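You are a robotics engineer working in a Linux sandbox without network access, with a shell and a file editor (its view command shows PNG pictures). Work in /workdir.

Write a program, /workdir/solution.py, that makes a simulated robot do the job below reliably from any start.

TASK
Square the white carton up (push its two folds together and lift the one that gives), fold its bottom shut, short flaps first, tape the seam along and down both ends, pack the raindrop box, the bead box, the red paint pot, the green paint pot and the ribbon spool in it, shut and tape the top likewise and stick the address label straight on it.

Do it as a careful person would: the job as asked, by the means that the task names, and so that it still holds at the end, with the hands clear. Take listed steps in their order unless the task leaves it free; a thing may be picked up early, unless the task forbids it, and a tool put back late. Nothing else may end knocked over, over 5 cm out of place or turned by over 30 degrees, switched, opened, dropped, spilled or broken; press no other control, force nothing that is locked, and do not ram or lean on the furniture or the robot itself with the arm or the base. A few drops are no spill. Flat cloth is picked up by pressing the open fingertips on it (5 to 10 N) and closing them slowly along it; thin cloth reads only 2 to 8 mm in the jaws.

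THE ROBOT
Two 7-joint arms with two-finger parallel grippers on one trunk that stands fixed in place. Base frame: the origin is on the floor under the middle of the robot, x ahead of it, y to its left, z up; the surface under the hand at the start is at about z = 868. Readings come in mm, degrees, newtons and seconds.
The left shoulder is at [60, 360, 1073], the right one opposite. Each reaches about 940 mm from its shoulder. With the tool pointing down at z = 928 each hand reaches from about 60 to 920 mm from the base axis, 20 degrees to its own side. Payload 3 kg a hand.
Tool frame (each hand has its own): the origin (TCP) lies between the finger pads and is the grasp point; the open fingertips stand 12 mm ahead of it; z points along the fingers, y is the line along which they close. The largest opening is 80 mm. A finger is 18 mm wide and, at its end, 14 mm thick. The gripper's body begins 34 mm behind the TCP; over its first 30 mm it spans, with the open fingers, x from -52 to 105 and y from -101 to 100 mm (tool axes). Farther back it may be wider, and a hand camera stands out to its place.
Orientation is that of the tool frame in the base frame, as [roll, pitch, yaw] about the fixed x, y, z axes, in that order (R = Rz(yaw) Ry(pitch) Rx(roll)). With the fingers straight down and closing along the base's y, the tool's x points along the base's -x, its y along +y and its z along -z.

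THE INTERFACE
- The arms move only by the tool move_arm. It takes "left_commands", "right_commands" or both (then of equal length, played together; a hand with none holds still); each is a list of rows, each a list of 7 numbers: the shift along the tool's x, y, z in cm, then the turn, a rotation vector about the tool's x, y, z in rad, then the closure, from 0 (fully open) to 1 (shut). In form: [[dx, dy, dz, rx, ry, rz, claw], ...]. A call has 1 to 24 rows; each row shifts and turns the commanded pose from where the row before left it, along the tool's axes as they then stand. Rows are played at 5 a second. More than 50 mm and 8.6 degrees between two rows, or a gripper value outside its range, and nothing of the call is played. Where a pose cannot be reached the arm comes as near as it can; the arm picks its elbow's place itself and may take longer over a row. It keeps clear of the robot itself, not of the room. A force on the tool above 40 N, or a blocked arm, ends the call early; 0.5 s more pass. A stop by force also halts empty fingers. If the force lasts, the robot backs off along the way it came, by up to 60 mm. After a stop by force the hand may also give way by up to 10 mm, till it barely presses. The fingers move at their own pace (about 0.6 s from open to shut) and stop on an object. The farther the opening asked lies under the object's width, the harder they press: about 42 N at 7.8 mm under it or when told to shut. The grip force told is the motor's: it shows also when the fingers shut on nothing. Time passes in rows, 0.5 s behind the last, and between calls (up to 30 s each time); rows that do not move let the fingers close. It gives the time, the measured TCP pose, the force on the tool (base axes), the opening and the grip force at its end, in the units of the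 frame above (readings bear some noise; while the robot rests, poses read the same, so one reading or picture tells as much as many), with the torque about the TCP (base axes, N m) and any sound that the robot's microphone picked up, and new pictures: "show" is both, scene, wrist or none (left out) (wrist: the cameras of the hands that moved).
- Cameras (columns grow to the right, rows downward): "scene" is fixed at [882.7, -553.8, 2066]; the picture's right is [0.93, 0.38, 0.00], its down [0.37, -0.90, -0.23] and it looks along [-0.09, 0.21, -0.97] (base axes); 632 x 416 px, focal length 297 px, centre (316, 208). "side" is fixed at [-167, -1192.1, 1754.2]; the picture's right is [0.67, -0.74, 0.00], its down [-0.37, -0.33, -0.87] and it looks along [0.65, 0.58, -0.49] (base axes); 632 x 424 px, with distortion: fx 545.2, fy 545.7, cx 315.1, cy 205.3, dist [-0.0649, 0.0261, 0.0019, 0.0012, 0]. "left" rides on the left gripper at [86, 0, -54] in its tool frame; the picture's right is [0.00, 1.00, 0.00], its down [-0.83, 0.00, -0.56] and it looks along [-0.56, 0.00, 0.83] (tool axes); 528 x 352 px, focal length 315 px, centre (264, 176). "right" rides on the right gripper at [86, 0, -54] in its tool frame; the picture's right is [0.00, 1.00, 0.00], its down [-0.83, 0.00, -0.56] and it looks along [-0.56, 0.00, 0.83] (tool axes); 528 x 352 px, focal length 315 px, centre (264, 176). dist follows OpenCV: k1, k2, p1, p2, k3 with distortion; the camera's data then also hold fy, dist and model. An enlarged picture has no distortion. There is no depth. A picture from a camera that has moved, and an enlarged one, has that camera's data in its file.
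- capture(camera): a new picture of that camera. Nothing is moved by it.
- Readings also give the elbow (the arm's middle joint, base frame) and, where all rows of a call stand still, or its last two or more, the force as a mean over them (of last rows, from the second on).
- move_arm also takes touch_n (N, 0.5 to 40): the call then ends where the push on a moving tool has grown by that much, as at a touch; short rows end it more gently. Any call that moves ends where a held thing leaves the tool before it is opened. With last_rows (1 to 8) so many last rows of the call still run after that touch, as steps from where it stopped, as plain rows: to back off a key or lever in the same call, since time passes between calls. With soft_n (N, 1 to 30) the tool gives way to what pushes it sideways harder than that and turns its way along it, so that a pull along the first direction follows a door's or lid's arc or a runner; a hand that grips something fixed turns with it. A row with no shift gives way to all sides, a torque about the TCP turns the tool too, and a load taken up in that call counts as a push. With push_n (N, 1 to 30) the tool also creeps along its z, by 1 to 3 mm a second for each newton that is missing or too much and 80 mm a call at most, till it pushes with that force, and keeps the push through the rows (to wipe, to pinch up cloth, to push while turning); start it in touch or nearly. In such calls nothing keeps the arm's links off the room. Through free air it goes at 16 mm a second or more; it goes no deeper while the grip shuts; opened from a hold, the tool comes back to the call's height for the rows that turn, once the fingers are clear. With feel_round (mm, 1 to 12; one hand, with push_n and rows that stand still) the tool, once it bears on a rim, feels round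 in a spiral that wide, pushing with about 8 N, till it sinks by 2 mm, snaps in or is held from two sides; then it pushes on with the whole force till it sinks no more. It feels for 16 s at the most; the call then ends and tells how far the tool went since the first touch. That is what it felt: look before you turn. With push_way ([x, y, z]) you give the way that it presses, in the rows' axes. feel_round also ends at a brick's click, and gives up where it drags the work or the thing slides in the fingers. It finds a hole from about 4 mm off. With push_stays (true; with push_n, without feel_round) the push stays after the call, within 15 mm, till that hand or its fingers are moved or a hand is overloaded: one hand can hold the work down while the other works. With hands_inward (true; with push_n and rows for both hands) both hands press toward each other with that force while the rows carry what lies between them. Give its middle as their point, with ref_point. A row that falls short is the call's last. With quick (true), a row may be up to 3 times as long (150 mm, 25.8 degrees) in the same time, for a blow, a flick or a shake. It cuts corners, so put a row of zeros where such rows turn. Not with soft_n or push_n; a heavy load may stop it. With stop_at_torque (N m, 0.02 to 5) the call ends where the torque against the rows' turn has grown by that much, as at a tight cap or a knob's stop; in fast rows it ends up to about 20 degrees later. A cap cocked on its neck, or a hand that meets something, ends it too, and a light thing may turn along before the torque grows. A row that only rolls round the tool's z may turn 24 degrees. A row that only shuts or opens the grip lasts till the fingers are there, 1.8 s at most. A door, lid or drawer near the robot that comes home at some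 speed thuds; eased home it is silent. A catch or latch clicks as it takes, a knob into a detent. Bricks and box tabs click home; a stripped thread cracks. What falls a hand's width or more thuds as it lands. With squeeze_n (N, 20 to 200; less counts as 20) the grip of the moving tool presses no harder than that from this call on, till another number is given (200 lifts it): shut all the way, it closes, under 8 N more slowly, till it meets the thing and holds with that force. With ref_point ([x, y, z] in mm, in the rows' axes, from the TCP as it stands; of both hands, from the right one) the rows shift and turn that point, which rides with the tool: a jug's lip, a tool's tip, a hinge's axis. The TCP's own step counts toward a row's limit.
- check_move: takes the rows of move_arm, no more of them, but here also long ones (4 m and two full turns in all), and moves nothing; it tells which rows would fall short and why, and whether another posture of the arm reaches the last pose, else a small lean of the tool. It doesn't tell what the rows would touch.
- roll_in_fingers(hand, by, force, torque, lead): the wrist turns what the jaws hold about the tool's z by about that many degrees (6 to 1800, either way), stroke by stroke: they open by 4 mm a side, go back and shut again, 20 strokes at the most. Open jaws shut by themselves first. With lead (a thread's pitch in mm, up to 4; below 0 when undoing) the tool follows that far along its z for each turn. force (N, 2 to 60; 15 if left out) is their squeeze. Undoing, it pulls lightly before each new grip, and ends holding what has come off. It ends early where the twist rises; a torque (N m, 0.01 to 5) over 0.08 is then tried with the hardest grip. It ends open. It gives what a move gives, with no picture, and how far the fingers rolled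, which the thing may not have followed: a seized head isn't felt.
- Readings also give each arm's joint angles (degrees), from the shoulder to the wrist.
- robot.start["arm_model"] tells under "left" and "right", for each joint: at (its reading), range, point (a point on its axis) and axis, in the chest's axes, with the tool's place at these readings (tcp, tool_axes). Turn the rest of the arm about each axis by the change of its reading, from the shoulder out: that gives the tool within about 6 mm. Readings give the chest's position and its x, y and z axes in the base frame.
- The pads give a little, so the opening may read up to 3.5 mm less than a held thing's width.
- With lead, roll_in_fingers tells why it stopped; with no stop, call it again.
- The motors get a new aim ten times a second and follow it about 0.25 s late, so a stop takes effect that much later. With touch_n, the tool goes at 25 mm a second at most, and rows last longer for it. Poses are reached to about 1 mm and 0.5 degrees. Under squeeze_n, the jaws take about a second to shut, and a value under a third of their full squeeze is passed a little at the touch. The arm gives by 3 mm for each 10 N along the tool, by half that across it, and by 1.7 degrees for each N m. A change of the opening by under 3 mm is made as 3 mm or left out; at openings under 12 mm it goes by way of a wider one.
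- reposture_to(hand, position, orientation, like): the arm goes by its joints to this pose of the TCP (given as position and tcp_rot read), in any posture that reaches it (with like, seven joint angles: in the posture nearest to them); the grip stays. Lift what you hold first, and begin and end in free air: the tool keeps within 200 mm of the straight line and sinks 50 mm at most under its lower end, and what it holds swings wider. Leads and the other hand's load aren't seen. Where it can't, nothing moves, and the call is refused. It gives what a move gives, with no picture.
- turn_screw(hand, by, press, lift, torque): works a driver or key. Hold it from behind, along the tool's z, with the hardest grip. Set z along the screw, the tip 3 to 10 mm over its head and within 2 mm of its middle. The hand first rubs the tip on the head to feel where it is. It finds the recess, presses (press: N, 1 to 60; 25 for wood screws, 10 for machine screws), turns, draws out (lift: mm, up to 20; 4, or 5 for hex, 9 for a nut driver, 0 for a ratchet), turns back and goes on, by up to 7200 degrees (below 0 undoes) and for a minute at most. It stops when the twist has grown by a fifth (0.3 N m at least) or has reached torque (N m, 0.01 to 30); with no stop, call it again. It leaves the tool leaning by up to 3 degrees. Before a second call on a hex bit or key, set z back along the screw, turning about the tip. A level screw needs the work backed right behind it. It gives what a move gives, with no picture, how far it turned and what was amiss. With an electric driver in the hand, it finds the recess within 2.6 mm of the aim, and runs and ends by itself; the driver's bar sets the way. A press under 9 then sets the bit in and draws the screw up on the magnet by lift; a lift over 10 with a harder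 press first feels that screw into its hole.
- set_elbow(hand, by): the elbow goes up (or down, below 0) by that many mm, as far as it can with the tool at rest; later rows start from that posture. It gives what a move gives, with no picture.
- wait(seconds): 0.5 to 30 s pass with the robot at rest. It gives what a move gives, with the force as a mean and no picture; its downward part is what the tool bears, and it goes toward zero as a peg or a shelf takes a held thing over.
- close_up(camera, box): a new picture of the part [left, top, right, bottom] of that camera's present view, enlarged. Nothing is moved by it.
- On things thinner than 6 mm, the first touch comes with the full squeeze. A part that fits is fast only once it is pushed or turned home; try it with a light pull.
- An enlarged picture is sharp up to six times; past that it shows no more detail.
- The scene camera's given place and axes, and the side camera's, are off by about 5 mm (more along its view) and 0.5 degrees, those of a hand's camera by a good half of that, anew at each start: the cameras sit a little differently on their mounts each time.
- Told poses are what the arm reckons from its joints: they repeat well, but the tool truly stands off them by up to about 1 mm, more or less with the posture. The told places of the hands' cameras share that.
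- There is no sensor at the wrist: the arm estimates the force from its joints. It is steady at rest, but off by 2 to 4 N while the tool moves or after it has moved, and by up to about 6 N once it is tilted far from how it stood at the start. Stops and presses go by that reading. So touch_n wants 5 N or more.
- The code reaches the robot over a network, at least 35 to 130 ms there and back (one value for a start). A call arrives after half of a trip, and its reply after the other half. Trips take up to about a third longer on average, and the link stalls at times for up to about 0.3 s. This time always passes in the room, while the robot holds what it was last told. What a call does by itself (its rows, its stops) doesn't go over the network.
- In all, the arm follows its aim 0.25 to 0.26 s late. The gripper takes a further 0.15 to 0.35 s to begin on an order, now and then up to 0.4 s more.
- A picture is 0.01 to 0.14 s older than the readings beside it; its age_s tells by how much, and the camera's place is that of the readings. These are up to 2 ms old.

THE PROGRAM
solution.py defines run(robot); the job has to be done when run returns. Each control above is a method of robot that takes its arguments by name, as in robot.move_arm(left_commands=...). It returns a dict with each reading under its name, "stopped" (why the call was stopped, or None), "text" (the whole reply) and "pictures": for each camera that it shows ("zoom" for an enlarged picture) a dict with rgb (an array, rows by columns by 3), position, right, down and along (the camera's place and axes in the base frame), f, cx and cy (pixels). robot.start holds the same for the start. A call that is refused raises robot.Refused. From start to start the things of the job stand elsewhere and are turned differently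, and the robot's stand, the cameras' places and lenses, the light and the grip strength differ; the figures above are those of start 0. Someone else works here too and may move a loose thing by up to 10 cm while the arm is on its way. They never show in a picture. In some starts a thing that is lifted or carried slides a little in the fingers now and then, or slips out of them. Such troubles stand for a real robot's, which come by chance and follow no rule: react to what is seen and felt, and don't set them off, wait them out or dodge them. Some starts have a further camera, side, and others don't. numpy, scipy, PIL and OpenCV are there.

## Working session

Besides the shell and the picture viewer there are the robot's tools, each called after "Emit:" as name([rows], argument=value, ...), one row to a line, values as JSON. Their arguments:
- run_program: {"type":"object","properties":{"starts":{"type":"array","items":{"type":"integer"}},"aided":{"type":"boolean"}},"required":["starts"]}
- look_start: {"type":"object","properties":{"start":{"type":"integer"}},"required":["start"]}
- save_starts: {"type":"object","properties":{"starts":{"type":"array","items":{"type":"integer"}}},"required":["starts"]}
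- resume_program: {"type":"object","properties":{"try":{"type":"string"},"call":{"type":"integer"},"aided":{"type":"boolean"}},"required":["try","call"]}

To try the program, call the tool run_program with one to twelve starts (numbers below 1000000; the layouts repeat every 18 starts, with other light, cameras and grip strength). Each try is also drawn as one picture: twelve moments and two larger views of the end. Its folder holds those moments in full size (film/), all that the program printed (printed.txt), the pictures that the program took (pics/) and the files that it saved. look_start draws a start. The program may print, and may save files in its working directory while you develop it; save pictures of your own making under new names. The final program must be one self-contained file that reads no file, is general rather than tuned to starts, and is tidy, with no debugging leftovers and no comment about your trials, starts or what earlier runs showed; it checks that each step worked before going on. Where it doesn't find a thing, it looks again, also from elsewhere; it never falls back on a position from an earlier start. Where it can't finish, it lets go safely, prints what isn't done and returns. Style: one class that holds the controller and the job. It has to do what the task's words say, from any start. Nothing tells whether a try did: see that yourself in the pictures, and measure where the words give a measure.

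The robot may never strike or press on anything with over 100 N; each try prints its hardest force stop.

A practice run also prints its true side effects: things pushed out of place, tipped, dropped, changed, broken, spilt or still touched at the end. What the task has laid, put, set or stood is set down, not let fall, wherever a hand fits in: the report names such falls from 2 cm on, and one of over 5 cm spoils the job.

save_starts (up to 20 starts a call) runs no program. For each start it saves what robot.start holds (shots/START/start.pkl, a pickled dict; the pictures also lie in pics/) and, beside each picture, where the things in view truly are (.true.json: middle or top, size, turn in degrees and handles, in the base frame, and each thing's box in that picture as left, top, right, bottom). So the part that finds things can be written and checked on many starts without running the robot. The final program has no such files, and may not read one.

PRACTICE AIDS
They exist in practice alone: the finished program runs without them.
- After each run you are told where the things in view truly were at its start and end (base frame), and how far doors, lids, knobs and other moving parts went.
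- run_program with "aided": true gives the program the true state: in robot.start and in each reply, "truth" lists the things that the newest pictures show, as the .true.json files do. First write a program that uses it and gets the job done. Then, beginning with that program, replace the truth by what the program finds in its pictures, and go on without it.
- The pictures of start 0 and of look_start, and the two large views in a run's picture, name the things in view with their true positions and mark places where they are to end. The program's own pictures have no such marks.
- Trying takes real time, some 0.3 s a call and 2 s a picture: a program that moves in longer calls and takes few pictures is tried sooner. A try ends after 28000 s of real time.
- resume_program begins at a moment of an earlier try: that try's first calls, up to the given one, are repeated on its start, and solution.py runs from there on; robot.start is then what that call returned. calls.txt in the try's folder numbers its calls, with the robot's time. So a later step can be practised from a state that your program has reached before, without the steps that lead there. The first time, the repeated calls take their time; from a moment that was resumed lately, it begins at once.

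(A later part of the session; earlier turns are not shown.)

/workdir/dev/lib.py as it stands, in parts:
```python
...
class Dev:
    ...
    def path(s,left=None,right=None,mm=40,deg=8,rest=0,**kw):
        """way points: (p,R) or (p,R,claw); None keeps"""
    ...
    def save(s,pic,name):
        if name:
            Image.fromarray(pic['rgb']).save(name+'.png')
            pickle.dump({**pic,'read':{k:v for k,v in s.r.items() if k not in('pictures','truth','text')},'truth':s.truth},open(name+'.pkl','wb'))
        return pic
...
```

Emit:
run_program(starts=[16002,16003,16005,16007,16009,16011,16013,16016,16018,16019])

```text
start 16002: the program ran to its end; ended at 1656 s after 1067 calls; force stops 0; side effects: none; picture: runs/149_start16002/film.png
truly, at the start (base frame, mm): white carton middle [710.0, -180.0, 870.0], turned -90.0 degrees; raindrop box middle [727.0, -8.0, 884.0], turned -114.0 degrees; white carton inside top [670.0, -180.0, 971.0], turned -90.0 degrees; bead box middle [681.0, 227.0, 885.0], turned -100.0 degrees; red paint pot middle [606.0, 247.0, 890.0], turned -168.0 degrees; green paint pot middle [767.0, 183.0, 890.0], turned 91.0 degrees; ribbon spool middle [631.0, -23.0, 881.0], turned -124.0 degrees; address label middle [858.0, 50.0, 943.0], turned -90.0 degrees; white carton left bottom flap middle [618.0, -165.0, 877.0], turned to 0.0 degrees (shut 90.0, open 0.0); white carton front bottom flap middle [614.0, -180.0, 870.0], turned to 0.0 degrees (shut 90.0, open 0.0); white carton back bottom flap middle [614.0, -380.0, 881.0], turned to 0.0 degrees (shut 90.0, open 0.0); white carton right bottom flap middle [618.0, -395.0, 873.0], turned to -0.0 degrees (shut 90.0, open 0.0); white carton left wall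 middle [710.0, -165.0, 877.0], turned to 2.0 degrees (shut 90.0, open 0.0); white carton back wall middle [710.0, -380.0, 881.0], turned to 178.0 degrees (shut 90.0, open 0.0); white carton left top flap middle [802.0, -165.0, 877.0], turned to 0.0 degrees (shut 90.0, open 0.0); white carton front top flap middle [806.0, -180.0, 870.0], turned to 0.0 degrees (shut 90.0, open 0.0)
truly, at the end (base frame, mm): white carton middle [630.0, -43.0, 915.0], turned 7.0 degrees; raindrop box middle [648.0, -200.0, 891.0], turned -173.0 degrees; white carton inside top [642.0, -144.0, 876.0], turned 7.0 degrees; bead box middle [630.0, -72.0, 893.0], turned 98.0 degrees; green paint pot middle [612.0, -135.0, 898.0], turned -116.0 degrees; ribbon spool middle [646.0, -183.0, 920.0], turned 174.0 degrees; address label middle [635.0, -94.0, 963.0], turned -83.0 degrees
truly, parts that move: white carton left bottom flap turns from 90 (shut) to 0 (open) degrees: 0 at the start, 0 to 106.8 on the way, 89.8 at the end; white carton front bottom flap turns from 90 (shut) to 0 (open) degrees: 0 at the start, -23.6 to 90.2 on the way, 90 at the end; white carton back bottom flap turns from 90 (shut) to 0 (open) degrees: 0 at the start, -24.3 to 90.2 on the way, 90 at the end; white carton right bottom flap turns from 90 (shut) to 0 (open) degrees: -0 at the start, -0 to 105.9 on the way, 89.8 at the end; white carton left wall turns from 90 (shut) to 0 (open) degrees: 2 at the start, 2 to 105.5 on the way, 89.6 at the end; white carton back wall turns from 90 (shut) to 0 (open) degrees: 178 at the start, 74.5 to 178 on the way, 90.4 at the end; white carton left top flap turns from 90 (shut) to 0 (open) degrees: 0 at the start, 0 to 103.1 on the way, 89.8 at the end; white carton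 front top flap turns from 90 (shut) to 0 (open) degrees: 0 at the start, -17.4 to 90.2 on the way, 90 at the end
Setback: stopped in row 6 (right hand): the held thing left the tool; the commanded pose is now the measured one
The carton is packed, taped and labelled.

start 16003: the program ran to its end; ended at 1502 s after 934 calls; force stops 0; side effects: none; picture: runs/149_start16003/film.png
truly, at the start (base frame, mm): white carton middle [610.0, -237.0, 870.0], turned -89.0 degrees; raindrop box middle [635.0, 225.0, 884.0], turned -89.0 degrees; white carton inside top [571.0, -238.0, 971.0], turned -89.0 degrees; bead box middle [565.0, 88.0, 885.0], turned 86.0 degrees; red paint pot middle [813.0, -142.0, 890.0], turned -177.0 degrees; green paint pot middle [663.0, 37.0, 890.0], turned 67.0 degrees; ribbon spool middle [628.0, -52.0, 881.0], turned -79.0 degrees; address label middle [765.0, 21.0, 943.0], turned -98.0 degrees; white carton back bottom flap middle [518.0, -439.0, 881.0], turned to 0.0 degrees (shut 90.0, open 0.0); white carton left bottom flap middle [518.0, -224.0, 877.0], turned to 0.0 degrees (shut 90.0, open 0.0); white carton front bottom flap middle [514.0, -239.0, 870.0], turned to 0.0 degrees (shut 90.0, open 0.0); white carton right bottom flap middle [523.0, -454.0, 873.0], turned to -0.0 degrees (shut 90.0, open 0.0); white carton back wall middle [615.0, -437.0, 881.0], turned to 178.0 degrees (shut 90.0, open 0.0); white carton left wall middle [610.0, -222.0, 877.0], turned to 2.0 degrees (shut 90.0, open 0.0); label feeder middle [787.0, 18.0, 905.0], turned -98.0 degrees; white carton left top flap middle [702.0, -220.0, 877.0], turned to 0.0 degrees (shut 90.0, open 0.0)
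truly, at the end (base frame, mm): white carton middle [545.0, -95.0, 915.0], turned 14.0 degrees; raindrop box middle [582.0, -249.0, 891.0], turned -167.0 degrees; white carton inside top [569.0, -194.0, 876.0], turned 14.0 degrees; bead box middle [550.0, -123.0, 893.0], turned -76.0 degrees; red paint pot middle [592.0, -177.0, 898.0], turned -78.0 degrees; ribbon spool middle [578.0, -234.0, 920.0], turned -107.0 degrees; address label middle [557.0, -145.0, 963.0], turned -77.0 degrees; white carton left top flap middle [505.0, -210.0, 957.0], turned to 89.8 degrees (shut 90.0, open 0.0); white carton back top flap middle [582.0, -244.0, 961.0], turned to 89.7 degrees (shut 90.0, open 0.0); white carton left wall middle [456.0, -222.0, 915.0], turned to 89.6 degrees (shut 90.0, open 0.0); white carton back wall middle [594.0, -293.0, 915.0], turned to 90.4 degrees (shut 90.0, open 0.0); open cardboard box middle [717.0, 528.0, 988.0], turned -87.0 degrees; red tape gun middle [606.0, -627.0, 897.0], turned 13.0 degrees
truly, parts that move: white carton back bottom flap turns from 90 (shut) to 0 (open) degrees: 0 at the start, -24.4 to 90.2 on the way, 90 at the end; white carton left bottom flap turns from 90 (shut) to 0 (open) degrees: 0 at the start, -0.4 to 107.6 on the way, 89.8 at the end; white carton front bottom flap turns from 90 (shut) to 0 (open) degrees: 0 at the start, -23.7 to 90.2 on the way, 90 at the end; white carton right bottom flap turns from 90 (shut) to 0 (open) degrees: -0 at the start, -0.1 to 107.6 on the way, 89.8 at the end; white carton back wall turns from 90 (shut) to 0 (open) degrees: 178 at the start, 75.5 to 178 on the way, 90.4 at the end; white carton left wall turns from 90 (shut) to 0 (open) degrees: 2 at the start, 2 to 104.5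 on the way, 89.6 at the end; white carton left top flap turns from 90 (shut) to 0 (open) degrees: 0 at the start, 0 to 103.2 on the way, 89.8 at the end; white carton front top flap turns from 90 (shut) to 0 (open) degrees: 0 at the start, -16.8 to 90.2 on the way, 90 at the end
The carton is packed, taped and labelled.

start 16005: the program ran to its end; ended at 1583 s after 963 calls; force stops 0; side effects: none; picture: runs/149_start16005/film.png
truly, at the start (base frame, mm): white carton middle [610.0, -245.0, 870.0], turned -93.0 degrees; raindrop box middle [646.0, -61.0, 884.0], turned -24.0 degrees; white carton inside top [571.0, -243.0, 971.0], turned -93.0 degrees; bead box middle [727.0, 41.0, 885.0], turned -145.0 degrees; red paint pot middle [523.0, -15.0, 890.0], turned -58.0 degrees; green paint pot middle [520.0, 229.0, 890.0], turned -169.0 degrees; ribbon spool middle [517.0, 145.0, 881.0], turned -143.0 degrees; address label middle [816.0, -88.0, 943.0], turned -86.0 degrees; white carton back bottom flap middle [504.0, -440.0, 881.0], turned to 0.0 degrees (shut 90.0, open 0.0); white carton back wall middle [600.0, -445.0, 881.0], turned to 178.0 degrees (shut 90.0, open 0.0); white carton right bottom flap middle [507.0, -455.0, 873.0], turned to -0.0 degrees (shut 90.0, open 0.0); white carton right wall middle [599.0, -460.0, 873.0], turned to 2.0 degrees (shut 90.0, open 0.0); white carton back top flap middle [696.0, -449.0, 881.0], turned to 0.0 degrees (shut 90.0, open 0.0); white carton left bottom flap middle [519.0, -225.0, 877.0], turned to 0.0 degrees (shut 90.0, open 0.0); white carton front bottom flap middle [514.0, -240.0, 870.0], turned to 0.0 degrees (shut 90.0, open 0.0); white carton left wall middle [611.0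, -230.0, 877.0], turned to 2.0 degrees (shut 90.0, open 0.0)
truly, at the end (base frame, mm): white carton middle [513.0, -164.0, 915.0], turned 12.0 degrees; raindrop box middle [550.0, -317.0, 891.0], turned 12.0 degrees; white carton inside top [535.0, -263.0, 876.0], turned 12.0 degrees; bead box middle [522.0, -191.0, 893.0], turned 103.0 degrees; red paint pot middle [560.0, -245.0, 898.0], turned 69.0 degrees; green paint pot middle [509.0, -256.0, 898.0], turned -68.0 degrees; ribbon spool middle [546.0, -301.0, 920.0], turned 140.0 degrees; address label middle [519.0, -214.0, 963.0], turned -78.0 degrees; white carton left top flap middle [472.0, -276.0, 957.0], turned to 89.8 degrees (shut 90.0, open 0.0); white carton back top flap middle [550.0, -312.0, 961.0], turned to 89.6 degrees (shut 90.0, open 0.0); white carton left wall middle [423.0, -288.0, 915.0], turned to 88.7 degrees (shut 90.0, open 0.0); white carton back wall middle [561.0, -362.0, 915.0], turned to 91.3 degrees (shut 90.0, open 0.0); white carton front top flap middle [524.0, -213.0, 961.0], turned to 90.0 degrees (shut 90.0, open 0.0); white carton right top flap middle [602.0, -250.0, 957.0], turned to 89.8 degrees (shut 90.0, open 0.0); white carton left bottom flap middle [472.0, -276.0, 873.0], turned to 89.8 degrees (shut 90.0, open 0.0); white carton back bottom flap middle [550.0, -312.0, 870.0], turned to 90.0 degrees (shut 90.0, open 0.0)
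truly, parts that move: white carton back bottom flap turns from 90 (shut) to 0 (open) degrees: 0 at the start, -24.4 to 90.2 on the way, 90 at the end; white carton back wall turns from 90 (shut) to 0 (open) degrees: 178 at the start, 75.2 to 178 on the way, 91.3 at the end; white carton right bottom flap turns from 90 (shut) to 0 (open) degrees: -0 at the start, -0.4 to 106.9 on the way, 89.8 at the end; white carton right wall turns from 90 (shut) to 0 (open) degrees: 2 at the start, 2 to 104.8 on the way, 88.7 at the end; white carton back top flap turns from 90 (shut) to 0 (open) degrees: 0 at the start, -17.4 to 90.2 on the way, 89.6 at the end; white carton left bottom flap turns from 90 (shut) to 0 (open) degrees: 0 at the start, 0 to 107.2 on the way, 89.8 at the end; white carton front bottom flap turns from 90 (shut) to 0 (open) degrees: 0 at the start, -23.2 to 90.2 on the way, 90 at the end; white carton left wall turns from 90 (shut) to 0 (open) degrees: 2 at the start, 2 to 104.8 on the way, 88.7 at the end
The carton is packed, taped and labelled.

start 16007: the program ran to its end; ended at 1460 s after 919 calls; force stops 0; side effects: none; picture: runs/149_start16007/film.png
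truly, at the start (base frame, mm): white carton middle [557.0, -238.0, 870.0], turned -89.0 degrees; raindrop box middle [563.0, -57.0, 884.0], turned 42.0 degrees; white carton inside top [518.0, -239.0, 971.0], turned -89.0 degrees; bead box middle [551.0, 173.0, 885.0], turned 36.0 degrees; red paint pot middle [422.0, -64.0, 890.0], turned -17.0 degrees; green paint pot middle [499.0, 43.0, 890.0], turned 160.0 degrees; ribbon spool middle [631.0, 45.0, 881.0], turned 176.0 degrees; address label middle [730.0, 12.0, 943.0], turned -106.0 degrees; white carton back wall middle [563.0, -438.0, 881.0], turned to 178.0 degrees (shut 90.0, open 0.0); white carton back bottom flap middle [466.0, -441.0, 881.0], turned to 0.0 degrees (shut 90.0, open 0.0); white carton back top flap middle [659.0, -436.0, 881.0], turned to 0.0 degrees (shut 90.0, open 0.0); white carton right bottom flap middle [471.0, -456.0, 873.0], turned to -0.0 degrees (shut 90.0, open 0.0); white carton left wall middle [557.0, -223.0, 877.0], turned to 2.0 degrees (shut 90.0, open 0.0); white carton left bottom flap middle [465.0, -226.0, 877.0], turned to 0.0 degrees (shut 90.0, open 0.0); white carton front bottom flap middle [461.0, -241.0, 870.0], turned to 0.0 degrees (shut 90.0, open 0.0); label feeder middle [752.0, 5.0, 905.0], turned -106.0 degrees
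truly, at the end (base frame, mm): white carton middle [516.0, -102.0, 915.0], turned 15.0 degrees; raindrop box middle [557.0, -255.0, 891.0], turned 15.0 degrees; white carton inside top [542.0, -201.0, 876.0], turned 15.0 degrees; bead box middle [525.0, -132.0, 893.0], turned -75.0 degrees; red paint pot middle [566.0, -184.0, 898.0], turned 63.0 degrees; green paint pot middle [515.0, -197.0, 898.0], turned -55.0 degrees; ribbon spool middle [553.0, -239.0, 920.0], turned 120.0 degrees; address label middle [531.0, -152.0, 963.0], turned -75.0 degrees; open cardboard box middle [667.0, 528.0, 988.0], turned -87.0 degrees; white carton left top flap middle [480.0, -215.0, 957.0], turned to 89.8 degrees (shut 90.0, open 0.0); white carton back top flap middle [561.0, -249.0, 961.0], turned to 89.7 degrees (shut 90.0, open 0.0); white carton left wall middle [432.0, -230.0, 915.0], turned to 88.2 degrees (shut 90.0, open 0.0); white carton back wall middle [574.0, -298.0, 915.0], turned to 91.8 degrees (shut 90.0, open 0.0); red tape gun middle [570.0, -631.0, 897.0], turned 14.0 degrees; white carton front top flap middle [529.0, -151.0, 961.0], turned to 90.1 degrees (shut 90.0, open 0.0)
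truly, parts that move: white carton back wall turns from 90 (shut) to 0 (open) degrees: 178 at the start, 74.8 to 178 on the way, 91.8 at the end; white carton back bottom flap turns from 90 (shut) to 0 (open) degrees: 0 at the start, -23.5 to 90.2 on the way, 90 at the end; white carton back top flap turns from 90 (shut) to 0 (open) degrees: 0 at the start, -17.5 to 90.2 on the way, 89.7 at the end; white carton right bottom flap turns from 90 (shut) to 0 (open) degrees: -0 at the start, -0.6 to 105.9 on the way, 89.8 at the end; white carton left wall turns from 90 (shut) to 0 (open) degrees: 2 at the start, 2 to 105.2 on the way, 88.2 at the end; white carton left bottom flap turns from 90 (shut) to 0 (open) degrees: 0 at the start, 0 to 107.5 on the way, 89.8 at the end; white carton front bottom flap turns from 90 (shut) to 0 (open) degrees: 0 at the start, -23.1 to 90.2 on the way, 90 at the end; white carton left top flap turns from 90 (shut) to 0 (open) degrees: 0 at the start, -0.2 to 103.1 on the way, 89.8 at the end
The carton is packed, taped and labelled.

start 16009: the program ran to its end; ended at 1380 s after 922 calls; force stops 0; side effects: none; picture: runs/149_start16009/film.png
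truly, at the start (base frame, mm): white carton middle [660.0, -130.0, 870.0], turned -90.0 degrees; raindrop box middle [650.0, 55.0, 884.0], turned -87.0 degrees; white carton inside top [620.0, -130.0, 971.0], turned -90.0 degrees; bead box middle [719.0, 172.0, 885.0], turned 91.0 degrees; red paint pot middle [608.0, 285.0, 890.0], turned 53.0 degrees; green paint pot middle [545.0, 125.0, 890.0], turned -90.0 degrees; ribbon spool middle [645.0, 167.0, 881.0], turned -178.0 degrees; address label middle [808.0, 100.0, 943.0], turned -90.0 degrees; label feeder middle [831.0, 100.0, 905.0], turned -90.0 degrees; white carton back bottom flap middle [564.0, -330.0, 881.0], turned to 0.0 degrees (shut 90.0, open 0.0); white carton back wall middle [660.0, -330.0, 881.0], turned to 178.0 degrees (shut 90.0, open 0.0); white carton right bottom flap middle [567.0, -345.0, 873.0], turned to -0.0 degrees (shut 90.0, open 0.0); white carton left bottom flap middle [568.0, -115.0, 877.0], turned to 0.0 degrees (shut 90.0, open 0.0); white carton front bottom flap middle [564.0, -130.0, 870.0], turned to 0.0 degrees (shut 90.0, open 0.0); white carton left wall middle [660.0, -115.0, 877.0], turned to 2.0 degrees (shut 90.0, open 0.0); white carton back top flap middle [756.0, -330.0, 881.0], turned to 0.0 degrees (shut 90.0, open 0.0)
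truly, at the end (base frame, mm): white carton middle [601.0, -26.0, 915.0], turned 10.0 degrees; raindrop box middle [628.0, -181.0, 891.0], turned -171.0 degrees; white carton inside top [618.0, -126.0, 876.0], turned 10.0 degrees; bead box middle [606.0, -53.0, 893.0], turned -80.0 degrees; red paint pot middle [644.0, -109.0, 898.0], turned 108.0 degrees; green paint pot middle [592.0, -117.0, 898.0], turned 55.0 degrees; ribbon spool middle [626.0, -163.0, 920.0], turned 102.0 degrees; address label middle [604.0, -79.0, 963.0], turned -80.0 degrees
truly, parts that move: white carton back bottom flap turns from 90 (shut) to 0 (open) degrees: 0 at the start, -23.6 to 90.2 on the way, 90 at the end; white carton back wall turns from 90 (shut) to 0 (open) degrees: 178 at the start, 75.4 to 178 on the way, 91.4 at the end; white carton right bottom flap turns from 90 (shut) to 0 (open) degrees: -0 at the start, -0.2 to 107.9 on the way, 89.8 at the end; white carton left bottom flap turns from 90 (shut) to 0 (open) degrees: 0 at the start, 0 to 107.2 on the way, 89.8 at the end; white carton front bottom flap turns from 90 (shut) to 0 (open) degrees: 0 at the start, -23.4 to 90.2 on the way, 90 at the end; white carton left wall turns from 90 (shut) to 0 (open) degrees: 2 at the start, 2 to 104.6 on the way, 88.6 at the end; white carton back top flap turns from 90 (shut) to 0 (open) degrees: 0 at the start, -17.5 to 90.2 on the way, 89.7 at the end; white carton left top flap turns from 90 (shut) to 0 (open) degrees: 0 at the start, 0 to 103.2 on the way, 89.8 at the end
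The carton is packed, taped and labelled.

start 16011: the program ran to its end; ended at 1464 s after 960 calls; force stops 0; side effects: none; picture: runs/149_start16011/film.png
truly, at the start (base frame, mm): white carton middle [725.0, -197.0, 870.0], turned -104.0 degrees; raindrop box middle [730.0, 9.0, 884.0], turned 17.0 degrees; white carton inside top [687.0, -187.0, 971.0], turned -104.0 degrees; bead box middle [701.0, 164.0, 885.0], turned -5.0 degrees; red paint pot middle [647.0, 241.0, 890.0], turned 9.0 degrees; green paint pot middle [520.0, 59.0, 890.0], turned 46.0 degrees; ribbon spool middle [606.0, 117.0, 881.0], turned -147.0 degrees; address label middle [871.0, -29.0, 943.0], turned -88.0 degrees; white carton left bottom flap middle [640.0, -159.0, 877.0], turned to 0.0 degrees (shut 90.0, open 0.0); white carton back bottom flap middle [582.0, -366.0, 881.0], turned to 0.0 degrees (shut 90.0, open 0.0); white carton front bottom flap middle [632.0, -173.0, 870.0], turned to 0.0 degrees (shut 90.0, open 0.0); white carton left wall middle [729.0, -182.0, 877.0], turned to 2.0 degrees (shut 90.0, open 0.0); white carton back wall middle [676.0, -390.0, 881.0], turned to 178.0 degrees (shut 90.0, open 0.0); white carton right bottom flap middle [582.0, -382.0, 873.0], turned to -0.0 degrees (shut 90.0, open 0.0); white carton right wall middle [672.0, -405.0, 873.0], turned to 2.0 degrees (shut 90.0, open 0.0); white carton left top flap middle [819.0, -205.0, 877.0], turned to 0.0 degrees (shut 90.0, open 0.0)
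truly, at the end (base frame, mm): white carton middle [572.0, -103.0, 915.0], turned 10.0 degrees; raindrop box middle [603.0, -260.0, 891.0], turned 10.0 degrees; white carton inside top [589.0, -203.0, 876.0], turned 10.0 degrees; bead box middle [579.0, -131.0, 893.0], turned 100.0 degrees; red paint pot middle [616.0, -187.0, 898.0], turned 65.0 degrees; green paint pot middle [565.0, -196.0, 898.0], turned -99.0 degrees; ribbon spool middle [599.0, -240.0, 920.0], turned 133.0 degrees; address label middle [584.0, -154.0, 963.0], turned -80.0 degrees; white carton left top flap middle [527.0, -213.0, 957.0], turned to 89.8 degrees (shut 90.0, open 0.0); white carton back top flap middle [604.0, -253.0, 961.0], turned to 89.7 degrees (shut 90.0, open 0.0); white carton left wall middle [477.0, -223.0, 915.0], turned to 88.3 degrees (shut 90.0, open 0.0); white carton back wall middle [612.0, -303.0, 915.0], turned to 91.7 degrees (shut 90.0, open 0.0)
truly, parts that move: white carton left bottom flap turns from 90 (shut) to 0 (open) degrees: 0 at the start, 0 to 106.8 on the way, 89.8 at the end; white carton back bottom flap turns from 90 (shut) to 0 (open) degrees: 0 at the start, -24.4 to 90.2 on the way, 90 at the end; white carton front bottom flap turns from 90 (shut) to 0 (open) degrees: 0 at the start, -24.1 to 90.2 on the way, 90 at the end; white carton left wall turns from 90 (shut) to 0 (open) degrees: 2 at the start, 2 to 104.9 on the way, 88.3 at the end; white carton back wall turns from 90 (shut) to 0 (open) degrees: 178 at the start, 75.1 to 178 on the way, 91.7 at the end; white carton right bottom flap turns from 90 (shut) to 0 (open) degrees: -0 at the start, -0 to 107.6 on the way, 89.8 at the end; white carton right wall turns from 90 (shut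) to 0 (open) degrees: 2 at the start, 2 to 104.9 on the way, 88.3 at the end; white carton left top flap turns from 90 (shut) to 0 (open) degrees: 0 at the start, 0 to 103.2 on the way, 89.8 at the end
The carton is packed, taped and labelled.

start 16013: the program ran to its end; ended at 1556 s after 979 calls; force stops 0; side effects: none; picture: runs/149_start16013/film.png
truly, at the start (base frame, mm): white carton middle [660.0, -130.0, 870.0], turned -90.0 degrees; raindrop box middle [707.0, 53.0, 884.0], turned -52.0 degrees; white carton inside top [620.0, -130.0, 971.0], turned -90.0 degrees; bead box middle [682.0, 155.0, 885.0], turned -31.0 degrees; red paint pot middle [522.0, 42.0, 890.0], turned -38.0 degrees; green paint pot middle [527.0, 277.0, 890.0], turned 173.0 degrees; ribbon spool middle [711.0, 240.0, 881.0], turned -138.0 degrees; address label middle [808.0, 100.0, 943.0], turned -90.0 degrees; white carton left bottom flap middle [568.0, -115.0, 877.0], turned to 0.0 degrees (shut 90.0, open 0.0); white carton front bottom flap middle [564.0, -130.0, 870.0], turned to 0.0 degrees (shut 90.0, open 0.0); white carton back bottom flap middle [564.0, -330.0, 881.0], turned to 0.0 degrees (shut 90.0, open 0.0); white carton left wall middle [660.0, -115.0, 877.0], turned to 2.0 degrees (shut 90.0, open 0.0); white carton right bottom flap middle [567.0, -345.0, 873.0], turned to -0.0 degrees (shut 90.0, open 0.0); white carton back wall middle [660.0, -330.0, 881.0], turned to 178.0 degrees (shut 90.0, open 0.0); white carton left top flap middle [752.0, -115.0, 877.0], turned to 0.0 degrees (shut 90.0, open 0.0); white carton front top flap middle [756.0, -130.0, 870.0], turned to 0.0 degrees (shut 90.0, open 0.0)
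truly, at the end (base frame, mm): white carton middle [598.0, -29.0, 915.0], turned 11.0 degrees; raindrop box middle [628.0, -184.0, 891.0], turned -169.0 degrees; white carton inside top [617.0, -129.0, 876.0], turned 11.0 degrees; bead box middle [604.0, -55.0, 893.0], turned -80.0 degrees; red paint pot middle [642.0, -111.0, 898.0], turned 17.0 degrees; green paint pot middle [589.0, -120.0, 898.0], turned -42.0 degrees; ribbon spool middle [625.0, -168.0, 920.0], turned 152.0 degrees; address label middle [607.0, -79.0, 963.0], turned -79.0 degrees
truly, parts that move: white carton left bottom flap turns from 90 (shut) to 0 (open) degrees: 0 at the start, 0 to 106.7 on the way, 89.8 at the end; white carton front bottom flap turns from 90 (shut) to 0 (open) degrees: 0 at the start, -23.2 to 90.2 on the way, 90 at the end; white carton back bottom flap turns from 90 (shut) to 0 (open) degrees: 0 at the start, -22.7 to 90.2 on the way, 90 at the end; white carton left wall turns from 90 (shut) to 0 (open) degrees: 2 at the start, 2 to 103.8 on the way, 89.8 at the end; white carton right bottom flap turns from 90 (shut) to 0 (open) degrees: -0 at the start, -0.1 to 108.3 on the way, 89.8 at the end; white carton back wall turns from 90 (shut) to 0 (open) degrees: 178 at the start, 76.2 to 178 on the way, 90.2 at the end; white carton left top flap turns from 90 (shut) to 0 (open) degrees: 0 at the start, 0 to 103.2 on the way, 89.8 at the end; white carton front top flap turns from 90 (shut) to 0 (open) degrees: 0 at the start, -17.3 to 90.2 on the way, 90 at the end
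The carton is packed, taped and labelled.

start 16016: the program ran to its end; ended at 1378 s after 911 calls; force stops 0; side effects: none; picture: runs/149_start16016/film.png
truly, at the start (base frame, mm): raindrop box middle [644.0, -29.0, 884.0], turned -102.0 degrees; white carton inside top [547.0, -228.0, 971.0], turned -91.0 degrees; bead box middle [668.0, 90.0, 885.0], turned -113.0 degrees; red paint pot middle [536.0, -44.0, 890.0], turned -139.0 degrees; green paint pot middle [614.0, 173.0, 890.0], turned 144.0 degrees; ribbon spool middle [482.0, 42.0, 881.0], turned 22.0 degrees; address label middle [786.0, -31.0, 943.0], turned -118.0 degrees; white carton left bottom flap middle [495.0, -212.0, 877.0], turned to 0.0 degrees (shut 90.0, open 0.0); white carton left wall middle [587.0, -214.0, 877.0], turned to 2.0 degrees (shut 90.0, open 0.0); white carton front bottom flap middle [490.0, -227.0, 870.0], turned to 0.0 degrees (shut 90.0, open 0.0); white carton back bottom flap middle [486.0, -427.0, 881.0], turned to 0.0 degrees (shut 90.0, open 0.0); white carton back wall middle [582.0, -429.0, 881.0], turned to 178.0 degrees (shut 90.0, open 0.0); white carton left top flap middle [679.0, -216.0, 877.0], turned to 0.0 degrees (shut 90.0, open 0.0); white carton front top flap middle [683.0, -231.0, 870.0], turned to 0.0 degrees (shut 90.0, open 0.0); white carton right bottom flap middle [490.0, -442.0, 873.0], turned to -0.0 degrees (shut 90.0, open 0.0); white carton right wall middle [582.0, -444.0, 873.0], turned to 2.0 degrees (shut 90.0, open 0.0)
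truly, at the end (base frame, mm): white carton middle [544.0, -110.0, 915.0], turned 12.0 degrees; raindrop box middle [578.0, -266.0, 891.0], turned -167.0 degrees; white carton inside top [566.0, -209.0, 876.0], turned 12.0 degrees; bead box middle [549.0, -137.0, 893.0], turned 103.0 degrees; red paint pot middle [589.0, -191.0, 898.0], turned -11.0 degrees; green paint pot middle [537.0, -203.0, 898.0], turned -68.0 degrees; ribbon spool middle [574.0, -249.0, 920.0], turned 25.0 degrees; address label middle [556.0, -161.0, 963.0], turned -78.0 degrees; white carton left top flap middle [501.0, -223.0, 957.0], turned to 89.8 degrees (shut 90.0, open 0.0); white carton back top flap middle [577.0, -259.0, 961.0], turned to 89.7 degrees (shut 90.0, open 0.0); white carton left wall middle [452.0, -234.0, 915.0], turned to 89.9 degrees (shut 90.0, open 0.0); white carton back wall middle [588.0, -308.0, 915.0], turned to 90.1 degrees (shut 90.0, open 0.0); open cardboard box middle [717.0, 528.0, 988.0], turned -87.0 degrees
truly, parts that move: white carton left bottom flap turns from 90 (shut) to 0 (open) degrees: 0 at the start, 0 to 108.1 on the way, 89.8 at the end; white carton left wall turns from 90 (shut) to 0 (open) degrees: 2 at the start, 2 to 103.9 on the way, 89.9 at the end; white carton front bottom flap turns from 90 (shut) to 0 (open) degrees: 0 at the start, -22.4 to 90.2 on the way, 90 at the end; white carton back bottom flap turns from 90 (shut) to 0 (open) degrees: 0 at the start, -24.5 to 90.2 on the way, 90 at the end; white carton back wall turns from 90 (shut) to 0 (open) degrees: 178 at the start, 76.1 to 178 on the way, 90.1 at the end; white carton left top flap turns from 90 (shut) to 0 (open) degrees: 0 at the start, 0 to 103.2 on the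 way, 89.8 at the end; white carton front top flap turns from 90 (shut) to 0 (open) degrees: 0 at the start, -16.5 to 90.2 on the way, 90.1 at the end; white carton right bottom flap turns from 90 (shut) to 0 (open) degrees: -0 at the start, -0.7 to 107 on the way, 89.8 at the end
The carton is packed, taped and labelled.

start 16018: the program ran to its end; ended at 1701 s after 1088 calls; force stops 0; side effects: none; picture: runs/149_start16018/film.png
truly, at the start (base frame, mm): white carton middle [659.0, -290.0, 870.0], turned -108.0 degrees; raindrop box middle [674.0, 168.0, 884.0], turned -52.0 degrees; white carton inside top [622.0, -278.0, 971.0], turned -108.0 degrees; bead box middle [566.0, 32.0, 885.0], turned 126.0 degrees; red paint pot middle [486.0, -194.0, 890.0], turned -109.0 degrees; green paint pot middle [567.0, -48.0, 890.0], turned -76.0 degrees; ribbon spool middle [653.0, -52.0, 881.0], turned -156.0 degrees; address label middle [805.0, -76.0, 943.0], turned -84.0 degrees; white carton back bottom flap middle [506.0, -451.0, 881.0], turned to 0.0 degrees (shut 90.0, open 0.0); white carton right bottom flap middle [505.0, -466.0, 873.0], turned to -0.0 degrees (shut 90.0, open 0.0); white carton back wall middle [598.0, -480.0, 881.0], turned to 178.0 degrees (shut 90.0, open 0.0); white carton left bottom flap middle [576.0, -247.0, 877.0], turned to 0.0 degrees (shut 90.0, open 0.0); white carton front bottom flap middle [568.0, -260.0, 870.0], turned to 0.0 degrees (shut 90.0, open 0.0); white carton right wall middle [593.0, -495.0, 873.0], turned to 2.0 degrees (shut 90.0, open 0.0); white carton left wall middle [664.0, -276.0, 877.0], turned to 2.0 degrees (shut 90.0, open 0.0); white carton back top flap middle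 [690.0, -510.0, 881.0], turned to 0.0 degrees (shut 90.0, open 0.0)
truly, at the end (base frame, mm): white carton middle [520.0, -160.0, 915.0], turned 12.0 degrees; raindrop box middle [556.0, -315.0, 891.0], turned -169.0 degrees; white carton inside top [542.0, -259.0, 876.0], turned 12.0 degrees; bead box middle [528.0, -188.0, 893.0], turned -78.0 degrees; red paint pot middle [562.0, -242.0, 894.0], turned -36.0 degrees; green paint pot middle [515.0, -253.0, 898.0], turned 78.0 degrees; ribbon spool middle [552.0, -298.0, 920.0], turned 126.0 degrees; address label middle [530.0, -211.0, 963.0], turned -77.0 degrees; white carton left top flap middle [480.0, -272.0, 957.0], turned to 89.8 degrees (shut 90.0, open 0.0); white carton back top flap middle [558.0, -308.0, 961.0], turned to 89.7 degrees (shut 90.0, open 0.0); white carton left wall middle [431.0, -284.0, 915.0], turned to 88.5 degrees (shut 90.0, open 0.0); white carton back wall middle [569.0, -358.0, 915.0], turned to 91.5 degrees (shut 90.0, open 0.0); white carton front top flap middle [531.0, -209.0, 961.0], turned to 90.0 degrees (shut 90.0, open 0.0); white carton left bottom flap middle [480.0, -272.0, 873.0], turned to 89.8 degrees (shut 90.0, open 0.0); open cardboard box middle [717.0, 478.0, 988.0], turned -87.0 degrees; white carton right top flap middle [610.0, -246.0, 957.0], turned to 89.8 degrees (shut 90.0, open 0.0)
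truly, parts that move: white carton back bottom flap turns from 90 (shut) to 0 (open) degrees: 0 at the start, -23 to 90.2 on the way, 90 at the end; white carton right bottom flap turns from 90 (shut) to 0 (open) degrees: -0 at the start, -1.4 to 105.5 on the way, 89.8 at the end; white carton back wall turns from 90 (shut) to 0 (open) degrees: 178 at the start, 75.8 to 178 on the way, 91.5 at the end; white carton left bottom flap turns from 90 (shut) to 0 (open) degrees: 0 at the start, -0.2 to 107.1 on the way, 89.8 at the end; white carton front bottom flap turns from 90 (shut) to 0 (open) degrees: 0 at the start, -22.3 to 90.2 on the way, 90 at the end; white carton right wall turns from 90 (shut) to 0 (open) degrees: 2 at the start, 2 to 104.2 on the way, 88.5 at the end; white carton left wall turns from 90 (shut) to 0 (open) degrees: 2 at the start, 2 to 104.2 on the way, 88.5 at the end; white carton back top flap turns from 90 (shut) to 0 (open) degrees: 0 at the start, -17.4 to 90.2 on the way, 89.7 at the end
Setback: the red paint pot slipped out
Setback: the green paint pot slipped out
The carton is packed, taped and labelled.

start 16019: the program ran to its end; ended at 1394 s after 912 calls; force stops 0; side effects: none; picture: runs/149_start16019/film.png
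truly, at the start (base frame, mm): white carton middle [610.0, -80.0, 870.0], turned -90.0 degrees; raindrop box middle [645.0, 97.0, 884.0], turned 3.0 degrees; white carton inside top [570.0, -80.0, 971.0], turned -90.0 degrees; bead box middle [632.0, 287.0, 885.0], turned 33.0 degrees; red paint pot middle [499.0, 150.0, 890.0], turned -123.0 degrees; green paint pot middle [492.0, 313.0, 890.0], turned 19.0 degrees; ribbon spool middle [479.0, 242.0, 881.0], turned -117.0 degrees; address label middle [758.0, 150.0, 943.0], turned -90.0 degrees; label feeder middle [781.0, 150.0, 905.0], turned -90.0 degrees; white carton back bottom flap middle [514.0, -280.0, 881.0], turned to 0.0 degrees (shut 90.0, open 0.0); white carton back wall middle [610.0, -280.0, 881.0], turned to 178.0 degrees (shut 90.0, open 0.0); white carton right bottom flap middle [518.0, -295.0, 873.0], turned to -0.0 degrees (shut 90.0, open 0.0); white carton left bottom flap middle [518.0, -65.0, 877.0], turned to 0.0 degrees (shut 90.0, open 0.0); white carton front bottom flap middle [514.0, -80.0, 870.0], turned to 0.0 degrees (shut 90.0, open 0.0); white carton right wall middle [610.0, -295.0, 873.0], turned to 2.0 degrees (shut 90.0, open 0.0); white carton left wall middle [610.0, -65.0, 877.0], turned to 2.0 degrees (shut 90.0, open 0.0)
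truly, at the end (base frame, mm): white carton middle [563.0, 13.0, 915.0], turned 13.0 degrees; raindrop box middle [604.0, -141.0, 891.0], turned 14.0 degrees; white carton inside top [586.0, -86.0, 876.0], turned 13.0 degrees; bead box middle [572.0, -16.0, 893.0], turned 104.0 degrees; red paint pot middle [612.0, -71.0, 898.0], turned -27.0 degrees; green paint pot middle [563.0, -82.0, 898.0], turned 119.0 degrees; ribbon spool middle [599.0, -123.0, 920.0], turned 167.0 degrees; address label middle [577.0, -37.0, 963.0], turned -77.0 degrees; red tape gun middle [623.0, -515.0, 897.0], turned 11.0 degrees
truly, parts that move: white carton back bottom flap turns from 90 (shut) to 0 (open) degrees: 0 at the start, -22.5 to 90.2 on the way, 90 at the end; white carton back wall turns from 90 (shut) to 0 (open) degrees: 178 at the start, 76.4 to 178 on the way, 91.2 at the end; white carton right bottom flap turns from 90 (shut) to 0 (open) degrees: -0 at the start, -0.2 to 106.4 on the way, 89.8 at the end; white carton left bottom flap turns from 90 (shut) to 0 (open) degrees: 0 at the start, 0 to 107.3 on the way, 89.8 at the end; white carton front bottom flap turns from 90 (shut) to 0 (open) degrees: 0 at the start, -22.6 to 90.2 on the way, 90 at the end; white carton right wall turns from 90 (shut) to 0 (open) degrees: 2 at the start, 2 to 103.6 on the way, 88.8 at the end; white carton left wall turns from 90 (shut) to 0 (open) degrees: 2 at the start, 2 to 103.6 on the way, 88.8 at the end; white carton left top flap turns from 90 (shut) to 0 (open) degrees: 0 at the start, 0 to 103.1 on the way, 89.8 at the end
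The carton is packed, taped and labelled.
```

```bash
cd /workdir/dev; cmp ../solution.py bak/solution_149.py && cmp ../solution.py ../runs/149_start16002/solution.py && echo same
python3 chk2.py 149_start16002 149_start16003 149_start16005 149_start16007 149_start16009; cp ../pics/s.png ../pics/sa.png
python3 chk2.py 149_start16011 149_start16013 149_start16016 149_start16018 149_start16019; cp ../pics/s.png ../pics/sb.png
cd ..; python3 - <<'E'
from PIL import Image,ImageDraw
import glob,json,os
rows=[]
for r in ('149_start16002','149_start16003','149_start16018'):
    P=sorted((int(os.path.basename(f).split('_')[0]),os.path.basename(f)[:-4].split('_')[1],f) for f in glob.glob(f'runs/{r}/pics/*.png'))
    # the longest run of left pictures after the bottom is taped is the packing; show the pictures that follow it
    best=max((i for i in range(len(P)) if P[i][0]>500 and all(P[j][1]=='left' for j in range(i-3,i+1)) and P[min(i+1,len(P)-1)][1]=='right' and P[i][0]<P[-1][0]-150),key=lambda i:i)
    rows.append([(r[-5:],)+P[j] for j in (best-1,best,best+1)]+[(r[-5:],0,'end',sorted(glob.glob(f'runs/{r}/film/*.png'))[-1])])
W=Image.new('RGB',(4*420,3*280))
for y,row in enumerate(rows):
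    for x,(r,n,h,f) in enumerate(row):
        im=Image.open(f).convert('RGB').resize((420,280),Image.LANCZOS); ImageDraw.Draw(im).text((3,3),f'{r} {n} {h}',fill=(255,255,0)); W.paste(im,(420*x,280*y))
W.save('pics/sc.png')
E
```

```text
same
/workdir/runs/149_start16002 [463, 903, 1043]
/workdir/runs/149_start16003 [447, 933]
/workdir/runs/149_start16005 [434, 932]
/workdir/runs/149_start16007 [433, 915]
/workdir/runs/149_start16009 [423, 916]
/workdir/runs/149_start16011 [459, 928]
/workdir/runs/149_start16013 [509, 979]
/workdir/runs/149_start16016 [441, 903]
/workdir/runs/149_start16018 [488, 1059]
/workdir/runs/149_start16019 [442, 907]
```

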